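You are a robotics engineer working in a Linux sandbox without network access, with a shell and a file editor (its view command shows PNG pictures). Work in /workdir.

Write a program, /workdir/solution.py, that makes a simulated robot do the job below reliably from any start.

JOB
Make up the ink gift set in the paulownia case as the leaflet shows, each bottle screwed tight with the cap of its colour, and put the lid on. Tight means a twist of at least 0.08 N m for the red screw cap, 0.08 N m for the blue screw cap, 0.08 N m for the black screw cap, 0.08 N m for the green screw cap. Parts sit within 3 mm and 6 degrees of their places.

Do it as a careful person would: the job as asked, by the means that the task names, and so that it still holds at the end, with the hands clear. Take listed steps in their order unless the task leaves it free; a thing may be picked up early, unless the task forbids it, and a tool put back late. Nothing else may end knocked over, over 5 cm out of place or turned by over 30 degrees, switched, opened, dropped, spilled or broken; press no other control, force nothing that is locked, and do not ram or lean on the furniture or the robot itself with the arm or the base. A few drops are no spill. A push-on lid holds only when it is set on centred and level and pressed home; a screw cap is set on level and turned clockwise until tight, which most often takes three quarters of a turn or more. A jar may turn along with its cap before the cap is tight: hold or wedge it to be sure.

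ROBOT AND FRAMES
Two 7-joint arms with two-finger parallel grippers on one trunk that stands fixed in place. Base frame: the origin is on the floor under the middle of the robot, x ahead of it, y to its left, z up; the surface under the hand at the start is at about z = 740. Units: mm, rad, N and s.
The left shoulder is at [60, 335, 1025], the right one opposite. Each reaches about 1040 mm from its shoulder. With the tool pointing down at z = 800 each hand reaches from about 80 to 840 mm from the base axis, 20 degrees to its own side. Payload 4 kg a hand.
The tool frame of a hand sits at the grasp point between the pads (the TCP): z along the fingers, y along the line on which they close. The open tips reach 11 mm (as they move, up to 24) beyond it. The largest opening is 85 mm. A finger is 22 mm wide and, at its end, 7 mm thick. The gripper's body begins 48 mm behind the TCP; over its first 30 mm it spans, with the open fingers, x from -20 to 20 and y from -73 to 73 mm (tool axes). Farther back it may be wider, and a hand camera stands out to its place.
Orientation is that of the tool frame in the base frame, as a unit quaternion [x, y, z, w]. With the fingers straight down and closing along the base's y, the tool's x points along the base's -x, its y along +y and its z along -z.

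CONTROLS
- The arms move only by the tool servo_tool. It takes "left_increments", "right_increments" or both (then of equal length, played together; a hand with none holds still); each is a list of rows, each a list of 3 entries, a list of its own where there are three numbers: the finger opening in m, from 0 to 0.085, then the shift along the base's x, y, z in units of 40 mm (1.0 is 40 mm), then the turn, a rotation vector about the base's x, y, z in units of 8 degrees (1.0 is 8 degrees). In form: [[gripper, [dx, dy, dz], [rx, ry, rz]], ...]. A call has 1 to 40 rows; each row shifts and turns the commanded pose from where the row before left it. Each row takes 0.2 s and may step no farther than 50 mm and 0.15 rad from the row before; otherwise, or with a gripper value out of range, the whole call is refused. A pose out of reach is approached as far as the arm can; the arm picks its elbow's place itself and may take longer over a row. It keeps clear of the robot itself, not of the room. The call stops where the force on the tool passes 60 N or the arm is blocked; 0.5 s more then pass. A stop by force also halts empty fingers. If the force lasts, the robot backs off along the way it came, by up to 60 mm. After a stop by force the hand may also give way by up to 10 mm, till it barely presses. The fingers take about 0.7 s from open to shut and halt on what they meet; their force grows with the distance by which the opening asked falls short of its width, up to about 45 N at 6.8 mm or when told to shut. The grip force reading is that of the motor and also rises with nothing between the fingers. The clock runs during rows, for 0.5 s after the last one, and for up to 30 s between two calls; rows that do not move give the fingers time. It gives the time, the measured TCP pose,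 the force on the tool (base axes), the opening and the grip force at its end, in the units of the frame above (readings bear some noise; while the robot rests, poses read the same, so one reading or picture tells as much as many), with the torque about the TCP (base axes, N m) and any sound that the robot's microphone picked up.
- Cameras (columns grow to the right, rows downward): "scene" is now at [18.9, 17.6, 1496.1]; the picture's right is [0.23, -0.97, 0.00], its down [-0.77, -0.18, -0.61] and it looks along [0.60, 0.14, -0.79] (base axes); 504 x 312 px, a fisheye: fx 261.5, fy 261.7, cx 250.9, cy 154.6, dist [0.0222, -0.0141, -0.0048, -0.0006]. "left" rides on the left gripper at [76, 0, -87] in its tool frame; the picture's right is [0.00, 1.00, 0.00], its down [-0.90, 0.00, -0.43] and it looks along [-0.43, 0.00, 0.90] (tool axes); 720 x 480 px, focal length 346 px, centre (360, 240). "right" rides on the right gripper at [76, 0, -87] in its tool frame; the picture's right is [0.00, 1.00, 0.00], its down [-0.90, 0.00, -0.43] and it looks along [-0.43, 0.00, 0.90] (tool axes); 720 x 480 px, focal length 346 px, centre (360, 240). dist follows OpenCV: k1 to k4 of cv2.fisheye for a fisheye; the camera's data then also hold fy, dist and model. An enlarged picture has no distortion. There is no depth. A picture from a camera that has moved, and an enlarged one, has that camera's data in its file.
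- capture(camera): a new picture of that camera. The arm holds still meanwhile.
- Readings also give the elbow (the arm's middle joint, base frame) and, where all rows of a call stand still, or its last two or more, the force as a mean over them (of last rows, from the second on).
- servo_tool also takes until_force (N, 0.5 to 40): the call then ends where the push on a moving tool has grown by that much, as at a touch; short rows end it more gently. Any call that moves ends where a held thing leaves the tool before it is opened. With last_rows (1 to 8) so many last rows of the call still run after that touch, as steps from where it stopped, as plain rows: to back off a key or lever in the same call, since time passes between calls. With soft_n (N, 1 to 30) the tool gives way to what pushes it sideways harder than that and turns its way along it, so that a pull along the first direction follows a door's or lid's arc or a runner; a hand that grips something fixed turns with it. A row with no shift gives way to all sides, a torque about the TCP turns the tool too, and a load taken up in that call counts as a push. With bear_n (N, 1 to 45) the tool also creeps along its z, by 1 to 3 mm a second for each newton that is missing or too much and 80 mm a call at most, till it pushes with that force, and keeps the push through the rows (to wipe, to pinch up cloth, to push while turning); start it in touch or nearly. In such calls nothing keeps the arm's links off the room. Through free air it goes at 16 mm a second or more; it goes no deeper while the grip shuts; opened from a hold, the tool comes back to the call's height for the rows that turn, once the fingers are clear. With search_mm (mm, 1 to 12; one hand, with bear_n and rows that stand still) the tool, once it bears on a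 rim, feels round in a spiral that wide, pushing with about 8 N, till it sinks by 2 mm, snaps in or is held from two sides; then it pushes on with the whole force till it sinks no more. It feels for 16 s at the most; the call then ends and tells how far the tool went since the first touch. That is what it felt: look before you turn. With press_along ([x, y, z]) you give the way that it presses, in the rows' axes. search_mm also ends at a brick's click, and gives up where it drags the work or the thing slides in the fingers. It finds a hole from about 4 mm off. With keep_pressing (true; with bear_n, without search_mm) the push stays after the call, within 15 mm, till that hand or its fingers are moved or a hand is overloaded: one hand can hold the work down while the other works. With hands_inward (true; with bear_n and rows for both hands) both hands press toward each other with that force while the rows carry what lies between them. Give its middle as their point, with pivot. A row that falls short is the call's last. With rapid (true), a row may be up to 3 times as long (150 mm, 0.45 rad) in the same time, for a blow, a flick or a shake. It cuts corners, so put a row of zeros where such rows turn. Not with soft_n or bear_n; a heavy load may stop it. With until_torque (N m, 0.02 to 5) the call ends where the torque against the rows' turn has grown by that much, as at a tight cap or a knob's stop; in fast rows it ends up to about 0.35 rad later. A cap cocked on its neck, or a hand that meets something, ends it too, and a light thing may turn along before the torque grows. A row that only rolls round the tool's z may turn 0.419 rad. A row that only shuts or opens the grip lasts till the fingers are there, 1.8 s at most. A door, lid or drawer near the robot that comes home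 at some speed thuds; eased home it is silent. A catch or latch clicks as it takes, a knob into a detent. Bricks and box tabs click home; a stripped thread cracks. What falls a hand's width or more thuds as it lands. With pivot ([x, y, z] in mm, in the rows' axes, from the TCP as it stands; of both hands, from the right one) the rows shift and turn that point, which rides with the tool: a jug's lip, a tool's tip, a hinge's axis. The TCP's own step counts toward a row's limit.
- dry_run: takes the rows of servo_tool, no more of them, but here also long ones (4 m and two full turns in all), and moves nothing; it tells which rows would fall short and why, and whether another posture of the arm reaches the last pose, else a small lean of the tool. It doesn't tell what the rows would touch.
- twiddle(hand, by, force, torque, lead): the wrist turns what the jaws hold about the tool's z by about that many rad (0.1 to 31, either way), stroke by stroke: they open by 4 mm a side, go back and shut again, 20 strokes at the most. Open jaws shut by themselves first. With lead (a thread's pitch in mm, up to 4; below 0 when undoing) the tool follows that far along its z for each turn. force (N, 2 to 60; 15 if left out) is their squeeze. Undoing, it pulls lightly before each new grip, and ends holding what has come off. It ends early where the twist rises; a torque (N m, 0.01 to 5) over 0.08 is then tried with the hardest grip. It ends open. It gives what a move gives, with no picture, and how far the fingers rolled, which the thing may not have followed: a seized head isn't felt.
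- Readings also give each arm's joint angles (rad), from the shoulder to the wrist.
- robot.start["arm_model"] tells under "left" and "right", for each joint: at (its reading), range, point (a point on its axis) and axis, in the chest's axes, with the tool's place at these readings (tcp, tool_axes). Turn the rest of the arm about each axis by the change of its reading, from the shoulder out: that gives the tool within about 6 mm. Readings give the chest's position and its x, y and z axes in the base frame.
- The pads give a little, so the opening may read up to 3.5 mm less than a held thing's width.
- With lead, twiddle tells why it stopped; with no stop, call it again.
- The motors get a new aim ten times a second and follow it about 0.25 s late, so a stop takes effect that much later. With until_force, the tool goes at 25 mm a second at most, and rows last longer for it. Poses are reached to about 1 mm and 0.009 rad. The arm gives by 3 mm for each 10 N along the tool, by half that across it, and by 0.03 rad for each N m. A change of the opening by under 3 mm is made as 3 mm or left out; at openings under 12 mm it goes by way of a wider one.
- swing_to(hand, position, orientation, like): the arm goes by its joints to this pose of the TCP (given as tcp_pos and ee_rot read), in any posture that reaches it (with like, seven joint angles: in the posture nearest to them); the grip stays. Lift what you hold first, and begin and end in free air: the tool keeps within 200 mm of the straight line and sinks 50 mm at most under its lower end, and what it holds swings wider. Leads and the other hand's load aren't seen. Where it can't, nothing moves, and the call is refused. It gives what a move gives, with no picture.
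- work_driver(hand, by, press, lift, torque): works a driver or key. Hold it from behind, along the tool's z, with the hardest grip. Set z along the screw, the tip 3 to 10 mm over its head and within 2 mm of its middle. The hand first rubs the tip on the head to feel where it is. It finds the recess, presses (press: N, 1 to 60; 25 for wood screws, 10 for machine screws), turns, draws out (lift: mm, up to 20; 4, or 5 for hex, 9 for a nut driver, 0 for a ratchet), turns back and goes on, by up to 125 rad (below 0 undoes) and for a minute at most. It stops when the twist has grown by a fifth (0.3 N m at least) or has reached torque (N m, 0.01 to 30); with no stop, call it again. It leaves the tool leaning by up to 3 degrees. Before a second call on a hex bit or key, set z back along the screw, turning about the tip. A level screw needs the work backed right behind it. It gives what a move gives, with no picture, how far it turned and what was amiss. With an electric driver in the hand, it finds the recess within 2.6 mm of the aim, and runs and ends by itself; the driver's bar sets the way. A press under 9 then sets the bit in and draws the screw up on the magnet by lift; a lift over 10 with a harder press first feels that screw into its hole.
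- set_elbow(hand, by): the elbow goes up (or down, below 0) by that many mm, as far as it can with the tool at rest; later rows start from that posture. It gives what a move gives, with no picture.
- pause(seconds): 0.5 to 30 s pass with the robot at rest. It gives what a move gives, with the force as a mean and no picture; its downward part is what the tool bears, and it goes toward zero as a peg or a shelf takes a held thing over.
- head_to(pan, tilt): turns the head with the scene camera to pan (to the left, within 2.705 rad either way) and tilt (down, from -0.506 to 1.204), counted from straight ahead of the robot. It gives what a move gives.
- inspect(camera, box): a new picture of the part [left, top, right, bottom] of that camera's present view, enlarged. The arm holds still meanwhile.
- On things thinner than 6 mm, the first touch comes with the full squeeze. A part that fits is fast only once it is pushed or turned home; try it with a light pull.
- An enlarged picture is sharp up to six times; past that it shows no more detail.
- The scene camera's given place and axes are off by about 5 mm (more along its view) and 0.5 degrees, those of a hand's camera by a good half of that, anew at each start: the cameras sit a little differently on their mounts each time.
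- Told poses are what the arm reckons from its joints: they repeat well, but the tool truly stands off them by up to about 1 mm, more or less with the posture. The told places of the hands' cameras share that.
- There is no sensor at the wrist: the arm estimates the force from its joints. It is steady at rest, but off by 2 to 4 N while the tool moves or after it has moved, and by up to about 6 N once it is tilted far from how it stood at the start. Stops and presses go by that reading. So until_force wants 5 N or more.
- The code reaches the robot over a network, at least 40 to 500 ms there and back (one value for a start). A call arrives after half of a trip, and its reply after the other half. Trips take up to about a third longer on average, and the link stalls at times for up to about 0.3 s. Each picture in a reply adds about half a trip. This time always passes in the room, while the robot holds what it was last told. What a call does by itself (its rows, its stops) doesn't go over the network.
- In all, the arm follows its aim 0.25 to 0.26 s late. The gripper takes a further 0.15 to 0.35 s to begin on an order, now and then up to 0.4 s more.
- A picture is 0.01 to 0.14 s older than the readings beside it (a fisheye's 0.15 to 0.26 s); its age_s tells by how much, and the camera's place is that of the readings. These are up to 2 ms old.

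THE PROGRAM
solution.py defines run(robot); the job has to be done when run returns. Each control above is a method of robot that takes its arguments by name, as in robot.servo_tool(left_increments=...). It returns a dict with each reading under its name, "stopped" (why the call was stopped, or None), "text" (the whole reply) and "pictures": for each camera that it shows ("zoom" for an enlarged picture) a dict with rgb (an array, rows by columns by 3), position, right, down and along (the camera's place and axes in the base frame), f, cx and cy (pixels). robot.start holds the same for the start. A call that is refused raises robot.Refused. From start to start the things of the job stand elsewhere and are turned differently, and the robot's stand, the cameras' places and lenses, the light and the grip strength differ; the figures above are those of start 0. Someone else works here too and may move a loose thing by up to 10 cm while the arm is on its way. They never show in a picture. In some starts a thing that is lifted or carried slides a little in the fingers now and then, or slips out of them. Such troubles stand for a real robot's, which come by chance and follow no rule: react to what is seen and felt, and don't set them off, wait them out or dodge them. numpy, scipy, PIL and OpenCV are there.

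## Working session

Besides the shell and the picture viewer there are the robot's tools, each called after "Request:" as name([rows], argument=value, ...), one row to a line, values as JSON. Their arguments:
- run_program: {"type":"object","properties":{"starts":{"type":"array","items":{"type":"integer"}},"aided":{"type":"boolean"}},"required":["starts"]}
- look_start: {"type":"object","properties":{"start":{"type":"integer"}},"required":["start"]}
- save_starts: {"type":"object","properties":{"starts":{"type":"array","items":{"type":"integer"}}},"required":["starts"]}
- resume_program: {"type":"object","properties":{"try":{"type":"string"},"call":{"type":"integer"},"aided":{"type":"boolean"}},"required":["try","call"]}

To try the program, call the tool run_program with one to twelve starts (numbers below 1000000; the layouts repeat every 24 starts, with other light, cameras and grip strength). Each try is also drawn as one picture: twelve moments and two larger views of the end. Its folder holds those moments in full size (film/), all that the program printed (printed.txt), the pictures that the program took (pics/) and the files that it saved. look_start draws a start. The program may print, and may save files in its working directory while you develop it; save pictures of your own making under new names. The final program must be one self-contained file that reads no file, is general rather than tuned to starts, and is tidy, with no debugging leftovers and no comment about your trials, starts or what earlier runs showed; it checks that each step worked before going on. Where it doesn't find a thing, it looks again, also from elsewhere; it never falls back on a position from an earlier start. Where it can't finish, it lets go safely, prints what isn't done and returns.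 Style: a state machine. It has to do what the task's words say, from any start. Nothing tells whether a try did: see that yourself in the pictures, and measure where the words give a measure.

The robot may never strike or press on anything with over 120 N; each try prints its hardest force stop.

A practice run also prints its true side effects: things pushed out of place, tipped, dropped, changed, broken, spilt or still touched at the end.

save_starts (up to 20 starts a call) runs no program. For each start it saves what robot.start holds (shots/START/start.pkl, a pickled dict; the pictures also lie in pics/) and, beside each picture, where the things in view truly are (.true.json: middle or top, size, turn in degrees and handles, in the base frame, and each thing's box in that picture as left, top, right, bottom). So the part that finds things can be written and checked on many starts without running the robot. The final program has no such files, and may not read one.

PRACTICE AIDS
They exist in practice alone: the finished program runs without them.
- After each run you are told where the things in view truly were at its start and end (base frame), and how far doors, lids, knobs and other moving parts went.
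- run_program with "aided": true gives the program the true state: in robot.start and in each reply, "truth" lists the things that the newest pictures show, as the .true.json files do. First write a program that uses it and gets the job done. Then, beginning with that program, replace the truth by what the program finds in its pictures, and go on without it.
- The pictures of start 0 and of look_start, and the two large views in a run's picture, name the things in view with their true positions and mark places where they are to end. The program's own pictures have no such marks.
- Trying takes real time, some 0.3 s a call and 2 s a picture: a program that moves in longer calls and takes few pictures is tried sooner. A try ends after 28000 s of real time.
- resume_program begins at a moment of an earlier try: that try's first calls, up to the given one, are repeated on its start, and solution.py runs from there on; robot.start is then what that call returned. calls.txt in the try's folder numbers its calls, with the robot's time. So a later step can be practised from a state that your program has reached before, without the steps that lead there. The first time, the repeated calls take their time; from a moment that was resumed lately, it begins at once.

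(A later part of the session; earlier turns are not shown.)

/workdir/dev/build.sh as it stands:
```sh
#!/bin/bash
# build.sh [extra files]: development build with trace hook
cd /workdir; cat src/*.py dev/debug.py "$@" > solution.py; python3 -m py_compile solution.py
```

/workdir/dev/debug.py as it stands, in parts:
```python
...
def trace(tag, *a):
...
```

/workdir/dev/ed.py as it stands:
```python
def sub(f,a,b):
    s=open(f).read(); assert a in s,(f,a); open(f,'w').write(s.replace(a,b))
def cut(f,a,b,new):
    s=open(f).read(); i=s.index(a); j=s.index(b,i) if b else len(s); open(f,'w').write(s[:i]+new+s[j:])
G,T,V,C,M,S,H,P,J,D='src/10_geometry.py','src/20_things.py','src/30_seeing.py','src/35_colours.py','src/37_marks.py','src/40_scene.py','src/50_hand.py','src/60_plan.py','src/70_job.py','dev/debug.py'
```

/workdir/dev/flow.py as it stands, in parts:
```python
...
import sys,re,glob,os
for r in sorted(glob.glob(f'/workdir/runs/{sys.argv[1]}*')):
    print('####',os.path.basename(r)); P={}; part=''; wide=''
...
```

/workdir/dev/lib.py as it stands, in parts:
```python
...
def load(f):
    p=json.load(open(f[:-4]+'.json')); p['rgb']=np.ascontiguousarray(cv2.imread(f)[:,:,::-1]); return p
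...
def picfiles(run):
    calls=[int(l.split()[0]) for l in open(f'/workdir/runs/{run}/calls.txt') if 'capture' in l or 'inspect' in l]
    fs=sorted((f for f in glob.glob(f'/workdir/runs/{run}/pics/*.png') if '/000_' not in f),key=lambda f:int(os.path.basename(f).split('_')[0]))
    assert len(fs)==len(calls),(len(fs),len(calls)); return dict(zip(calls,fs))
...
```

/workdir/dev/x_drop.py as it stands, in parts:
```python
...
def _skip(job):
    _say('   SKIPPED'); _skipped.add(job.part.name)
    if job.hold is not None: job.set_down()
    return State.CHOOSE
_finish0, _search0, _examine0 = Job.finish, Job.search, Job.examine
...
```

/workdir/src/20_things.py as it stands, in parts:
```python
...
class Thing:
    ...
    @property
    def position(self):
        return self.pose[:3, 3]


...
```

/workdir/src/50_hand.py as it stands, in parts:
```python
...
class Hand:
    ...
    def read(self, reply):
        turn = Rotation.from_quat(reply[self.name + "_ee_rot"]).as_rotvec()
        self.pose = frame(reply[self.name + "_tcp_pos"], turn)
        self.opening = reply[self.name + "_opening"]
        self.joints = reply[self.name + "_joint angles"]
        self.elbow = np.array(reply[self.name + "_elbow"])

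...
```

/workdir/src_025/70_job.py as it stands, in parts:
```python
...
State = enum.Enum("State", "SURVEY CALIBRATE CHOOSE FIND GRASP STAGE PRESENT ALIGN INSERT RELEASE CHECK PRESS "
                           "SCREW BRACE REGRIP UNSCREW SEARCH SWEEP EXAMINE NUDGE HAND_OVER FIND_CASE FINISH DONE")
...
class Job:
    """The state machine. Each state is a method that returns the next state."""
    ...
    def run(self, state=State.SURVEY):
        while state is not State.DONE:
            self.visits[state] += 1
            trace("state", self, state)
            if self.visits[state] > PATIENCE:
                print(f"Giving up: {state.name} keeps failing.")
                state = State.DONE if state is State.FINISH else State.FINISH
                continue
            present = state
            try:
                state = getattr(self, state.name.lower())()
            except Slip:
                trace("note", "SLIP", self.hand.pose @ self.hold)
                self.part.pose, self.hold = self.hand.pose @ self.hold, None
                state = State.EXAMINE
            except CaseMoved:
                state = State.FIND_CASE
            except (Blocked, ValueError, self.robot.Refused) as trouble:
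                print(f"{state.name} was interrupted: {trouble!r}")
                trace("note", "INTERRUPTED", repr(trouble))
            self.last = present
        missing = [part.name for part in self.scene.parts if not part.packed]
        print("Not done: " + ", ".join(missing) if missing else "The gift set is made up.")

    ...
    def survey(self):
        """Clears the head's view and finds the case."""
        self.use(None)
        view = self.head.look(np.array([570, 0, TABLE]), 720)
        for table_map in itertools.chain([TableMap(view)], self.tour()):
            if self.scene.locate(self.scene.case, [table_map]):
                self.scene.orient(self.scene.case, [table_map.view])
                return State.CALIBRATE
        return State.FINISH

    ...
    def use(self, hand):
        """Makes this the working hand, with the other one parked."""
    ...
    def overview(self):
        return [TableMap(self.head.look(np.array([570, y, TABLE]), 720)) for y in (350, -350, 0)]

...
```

View /workdir/view/a.png

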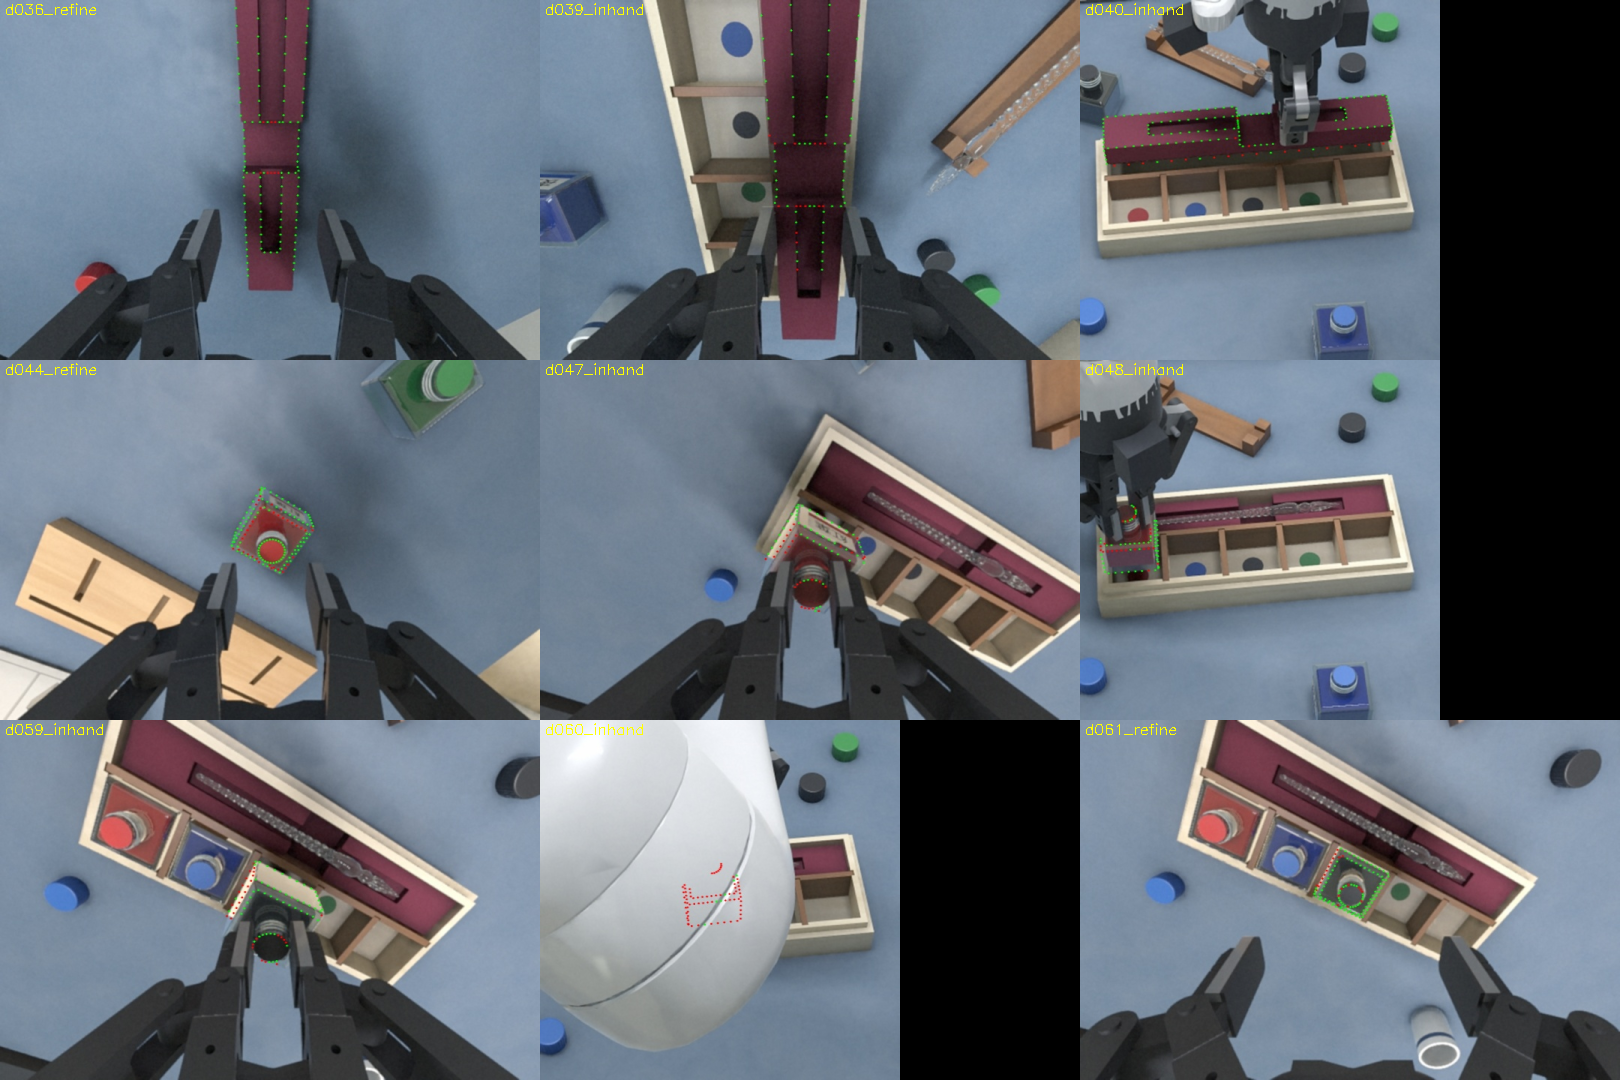

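View /workdir/view/b.png

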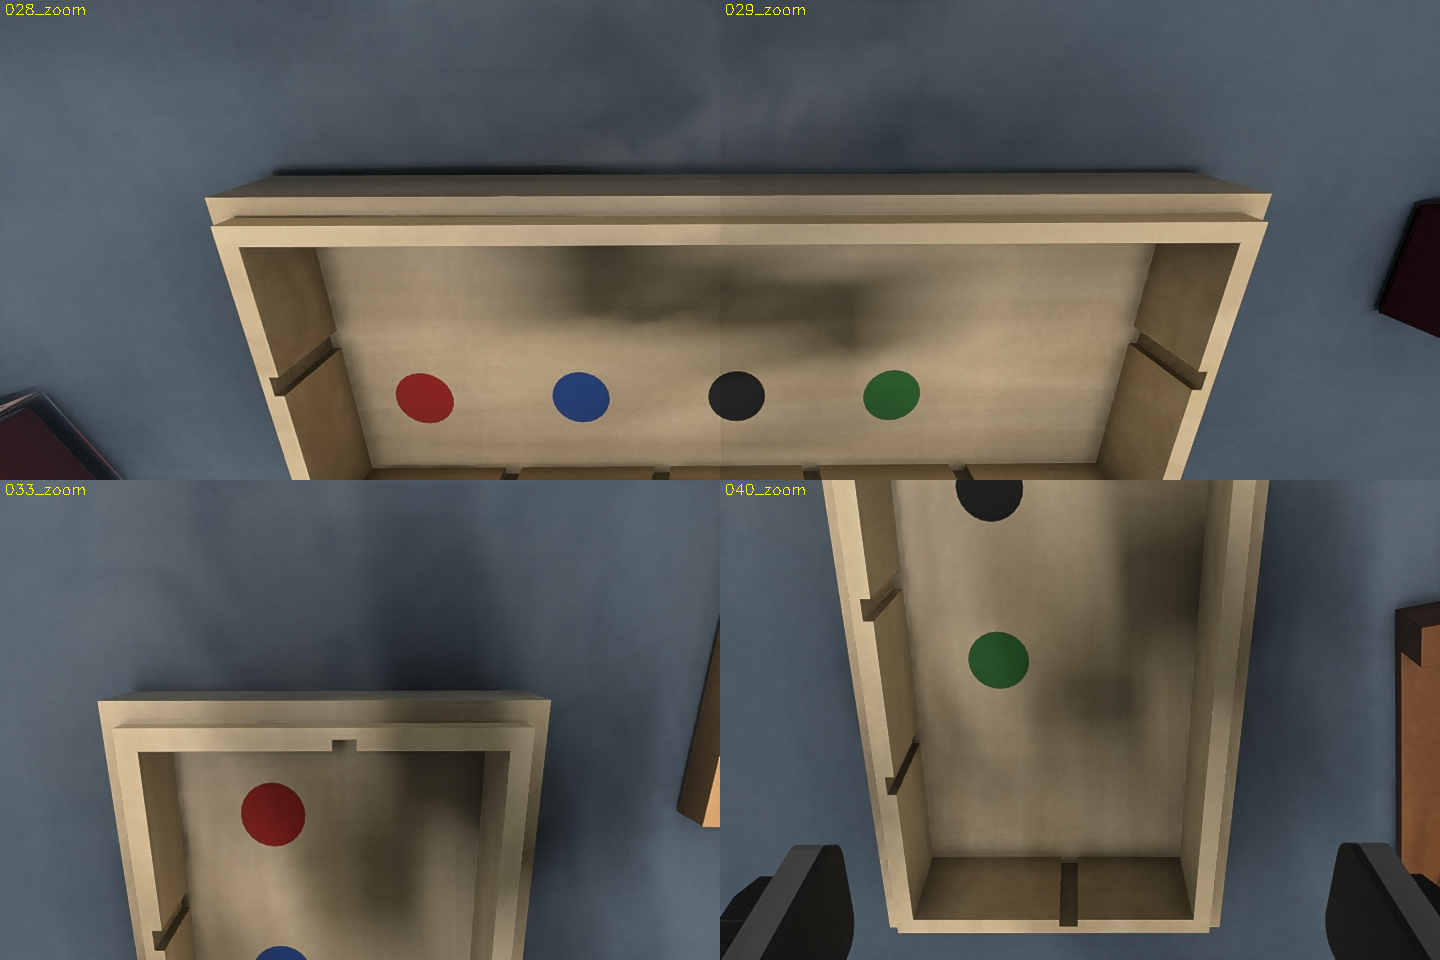

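```bash
cd /workdir && cat > dev/before_lid.py <<'E'
# before_lid.py RUNPREFIX: the last picture that a hand took while checking the open case, for each try
import sys,glob,os,cv2,json,numpy as np
H=[]
for r in sorted(glob.glob(f'/workdir/runs/{sys.argv[1]}*')):
    fs=sorted(glob.glob(r+'/pics/*.png'),key=lambda f:int(os.path.basename(f).split('_')[0]))
    def checking(k):
        j=json.load(open(fs[k][:-4]+'.json')); im=cv2.imread(fs[k]).astype(int)
        wine=((im[...,2]>1.8*im[...,1]+5)&(im[...,0]>im[...,1])).sum()
        return 'zoom' not in fs[k] and 'zoom' in fs[k+1] and abs(j['position'][2]-977)<12 and j['right'][1]>.98 and wine>2500
    i=next(k for k in range(len(fs)-2,0,-1) if checking(k))
    print(os.path.basename(r),os.path.basename(fs[i]),len(fs)-i,'from the end')
    h=(255*(cv2.imread(fs[i])/255.)**.7).astype(np.uint8)[::-1,::-1][120:370,0:500].copy()
    cv2.putText(h,r.split('start')[-1],(3,16),0,.6,(0,255,255),2); H.append(h)
while len(H)%3: H.append(H[0]*0)
cv2.imwrite(f'/workdir/view/open_{sys.argv[1]}.png',np.vstack([np.hstack(H[i:i+3]) for i in range(0,len(H),3)]))
E
python3 dev/before_lid.py 025
```

```text
Traceback (most recent call last):
  File "/workdir/dev/before_lid.py", line 10, in <module>
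    i=next(k for k in range(len(fs)-2,0,-1) if checking(k))
StopIteration
```

```bash
cd /workdir; for f in 48/pics/1268_right 49/pics/1179_right 57/pics/1257_left 58/pics/1212_right; do cat runs/025_start$f.json; echo; done; python3 - <<'E'
import cv2
for f in '48/pics/1268_right 49/pics/1179_right 57/pics/1257_left 58/pics/1212_right'.split():
    im=cv2.imread(f'/workdir/runs/025_start{f}.png').astype(int); print(((im[...,2]>1.8*im[...,1]+5)&(im[...,0]>im[...,1])).sum())
E
```

```text
{"position": [629.3, -146.1, 976.6], "right": [0.0018, -1.0, -0.0022], "down": [-0.9029, -0.0026, 0.43], "along": [-0.43, 0.0012, -0.9029], "f": 346.0, "cx": 360.0, "cy": 240.0, "age_s": 0.025}
{"position": [626.9, -153.4, 977.2], "right": [0.0019, -1.0, 0.0017], "down": [-0.9048, -0.0009, 0.4258], "along": [-0.4258, -0.0024, -0.9048], "f": 346.0, "cx": 360.0, "cy": 240.0, "age_s": 0.073}
{"position": [626.5, 2.8, 976.5], "right": [-0.0028, -1.0, -0.002], "down": [-0.9024, 0.0016, 0.4308], "along": [-0.4308, 0.003, -0.9024], "f": 346.0, "cx": 360.0, "cy": 240.0, "age_s": 0.033}
{"position": [633.9, -44.0, 976.8], "right": [0.0024, -1.0, -0.0012], "down": [-0.9027, -0.0027, 0.4304], "along": [-0.4304, -0.0, -0.9027], "f": 346.0, "cx": 360.0, "cy": 240.0, "age_s": 0.049}
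15941
14367
15242
13807
```

```bash
cd /workdir && sed -i "s/j\['right'\]\[1\]>.98/j['right'][1]<-.98/; s/\[::-1,::-1\]\[120:370,0:500\]/[40:290,0:500]/" dev/before_lid.py && python3 dev/before_lid.py 025 && ls -la view/open_025.png
```

```text
025_start48 1268_right.png 20 from the end
025_start49 1179_right.png 14 from the end
025_start50 1232_left.png 16 from the end
025_start51 1156_right.png 14 from the end
025_start52 1221_right.png 14 from the end
025_start53 1450_left.png 16 from the end
025_start54 1173_right.png 16 from the end
025_start55 1240_right.png 14 from the end
025_start56 1225_right.png 31 from the end
025_start57 1257_left.png 14 from the end
025_start58 1212_right.png 16 from the end
025_start59 1215_right.png 14 from the end
-rw-r--r-- 1 agent agent 2112666 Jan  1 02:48 view/open_025.png
```

View /workdir/view/open_025.png

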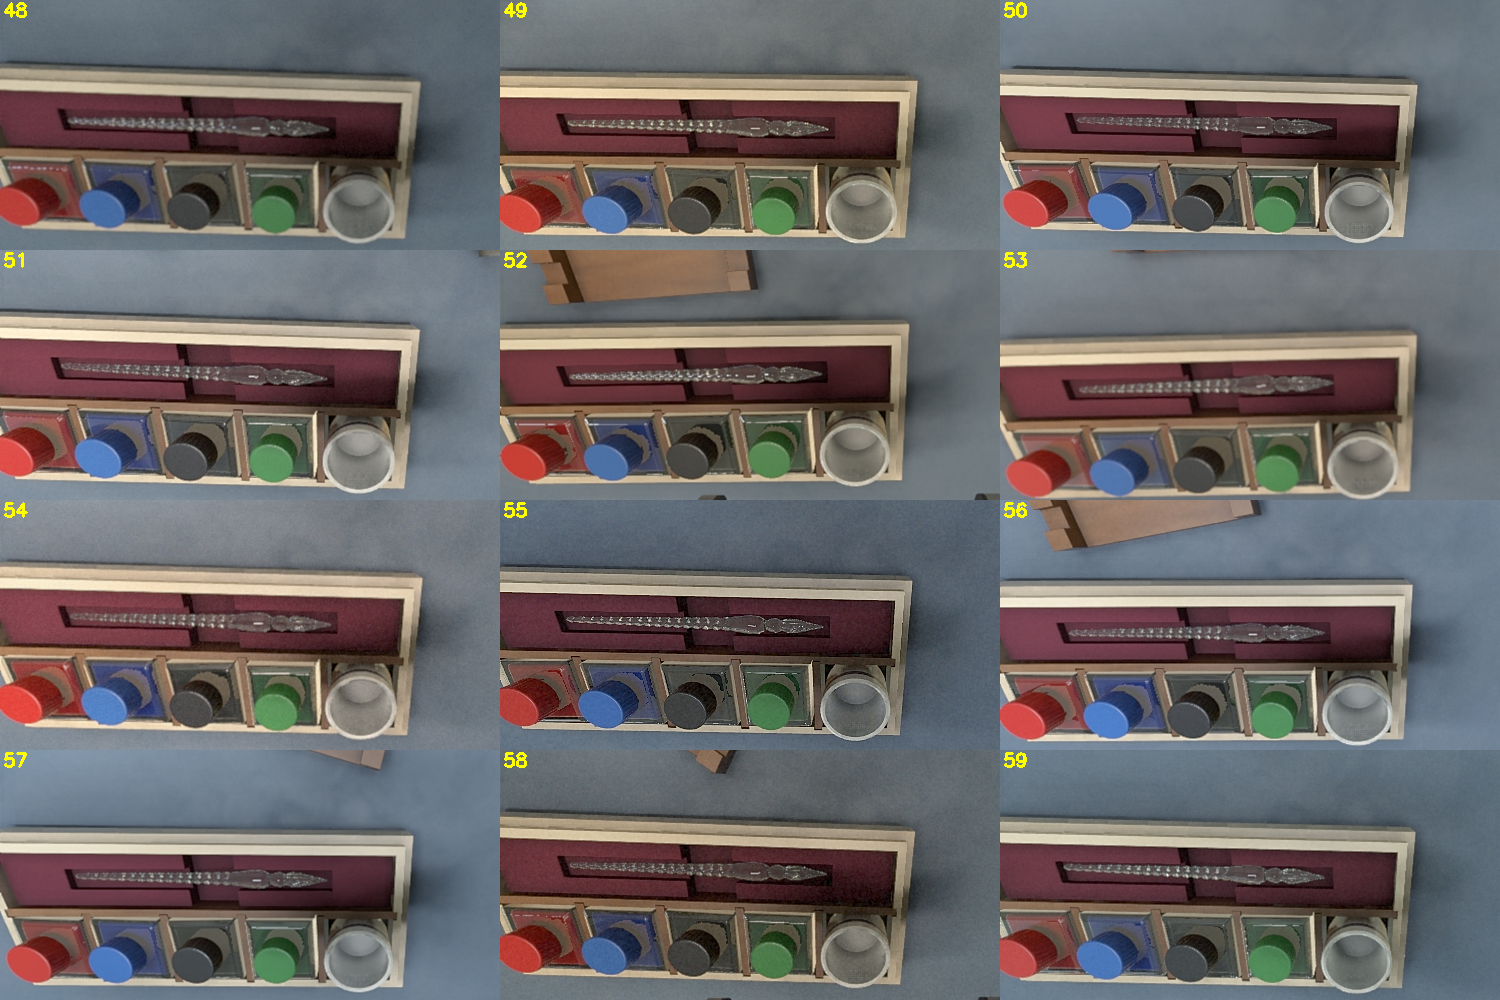

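```bash
cd /workdir && cat runs/025_start*/calls.txt | awk '{$1="";$2="";print}' | sort | uniq -c | sort -rn | head -12 | cut -c1-200; ls runs/025_start56/film; grep -c . runs/025_start56/calls.txt; grep -n -v -E "s (servo_tool|capture|inspect|head_to|swing_to)$" runs/025_start*/calls.txt | grep -i -E "left the|slip" | cut -c1-200
```

```text
   9967   s servo_tool
   1717   s capture
   1059   s inspect
   1059   s head_to
   1058   s swing_to
00_0s.png
01_56s.png
02_145s.png
03_227s.png
04_352s.png
05_542s.png
06_826s.png
07_1019s.png
08_1254s.png
09_1544s.png
10_2002s.png
11_2419s.png
1299
```

View /workdir/runs/025_start56/film.png

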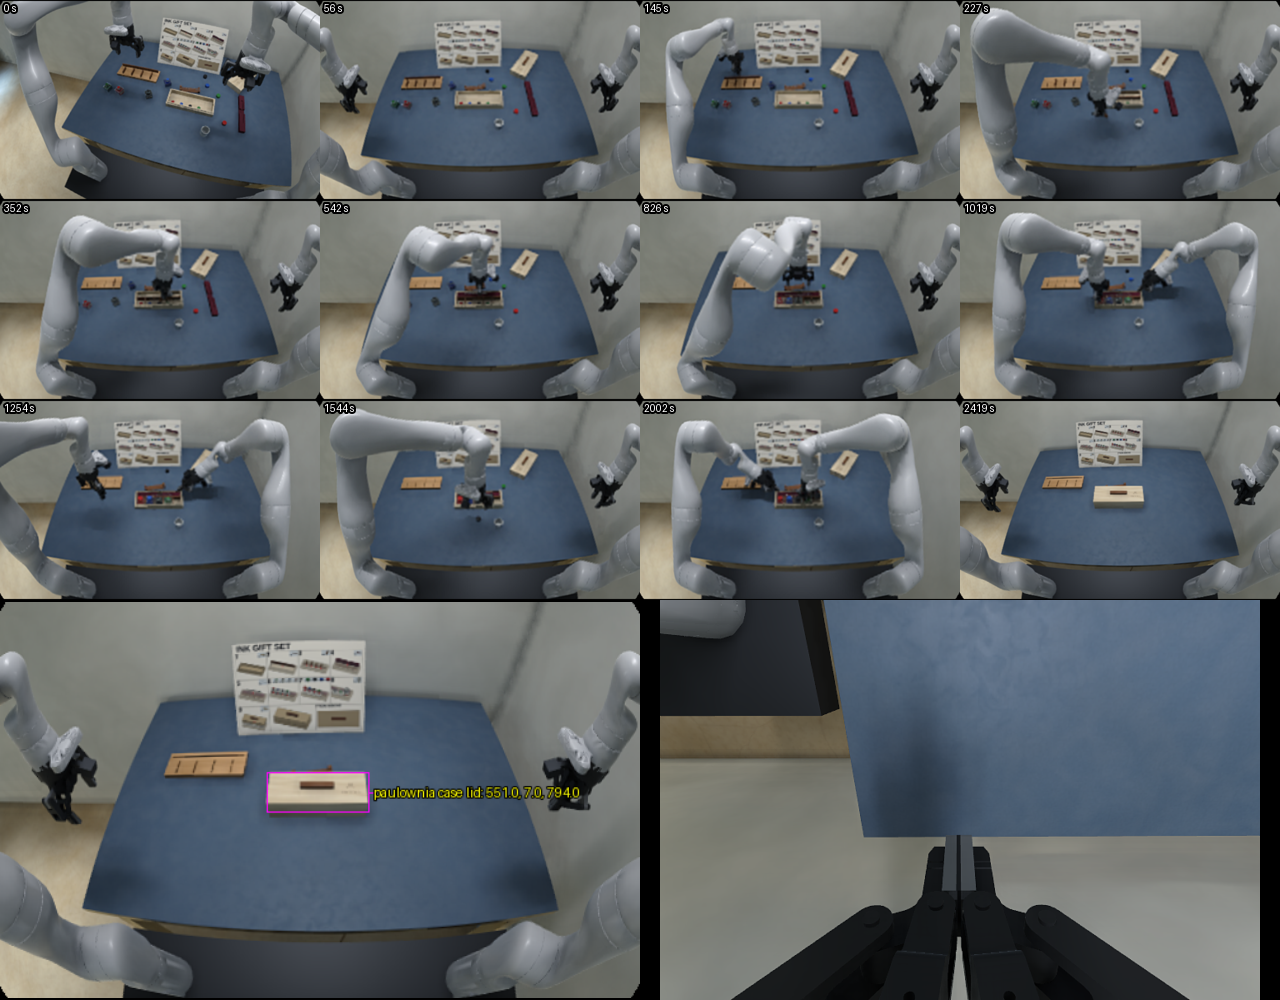

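```bash
cd /workdir && python3 - <<'E'
exec(open('dev/ed.py').read())
sub(J,'''                trace("note", "SLIP", self.hand.pose @ self.hold)
''','''                print(f"The {self.part.name} slipped out of the fingers during {state.name}.")
                trace("note", "SLIP", self.hand.pose @ self.hold)
''')
sub(J,'''            except CaseMoved:
''','''            except CaseMoved:
                print("The case isn't seen where it stood.")
''')
sub(J,'''        self.use(None)
        maps = self.overview()
        standing =''','''        print(f"The {self.part.name} isn't seen where it was expected.")
        self.use(None)
        maps = self.overview()
        standing =''')
E
cat > dev/x_cfg.py <<'E'
CHANCE = lambda name: 1.0
WANT = lambda name: name in ('long divider', 'pen bed', 'pen')
Job.search = lambda job: _skip(job) if job.visits[State.SEARCH] > 4 else _search0(job)
Job.examine = lambda job: _skip(job) if job.visits[State.EXAMINE] > 8 else _examine0(job)
SEED = 2
E
dev/build.sh dev/x_drop.py dev/x_cfg.py; grep -h "   pen \[" runs/02[23]*/log.txt | awk '{print $2,$3}' | tr '\n' ' '
```

```text
[1.48 -1.03 [1.50 0.49 [1.50 -0.04 [1.00 -0.03 [0.99 -0.53 [1.02 0.46 [-0.03 -1.00 [1.49 -0.54 [0.48 -1.01 [1.48 -2.01 [-0.47 1.51 [1.01 0.99 
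```

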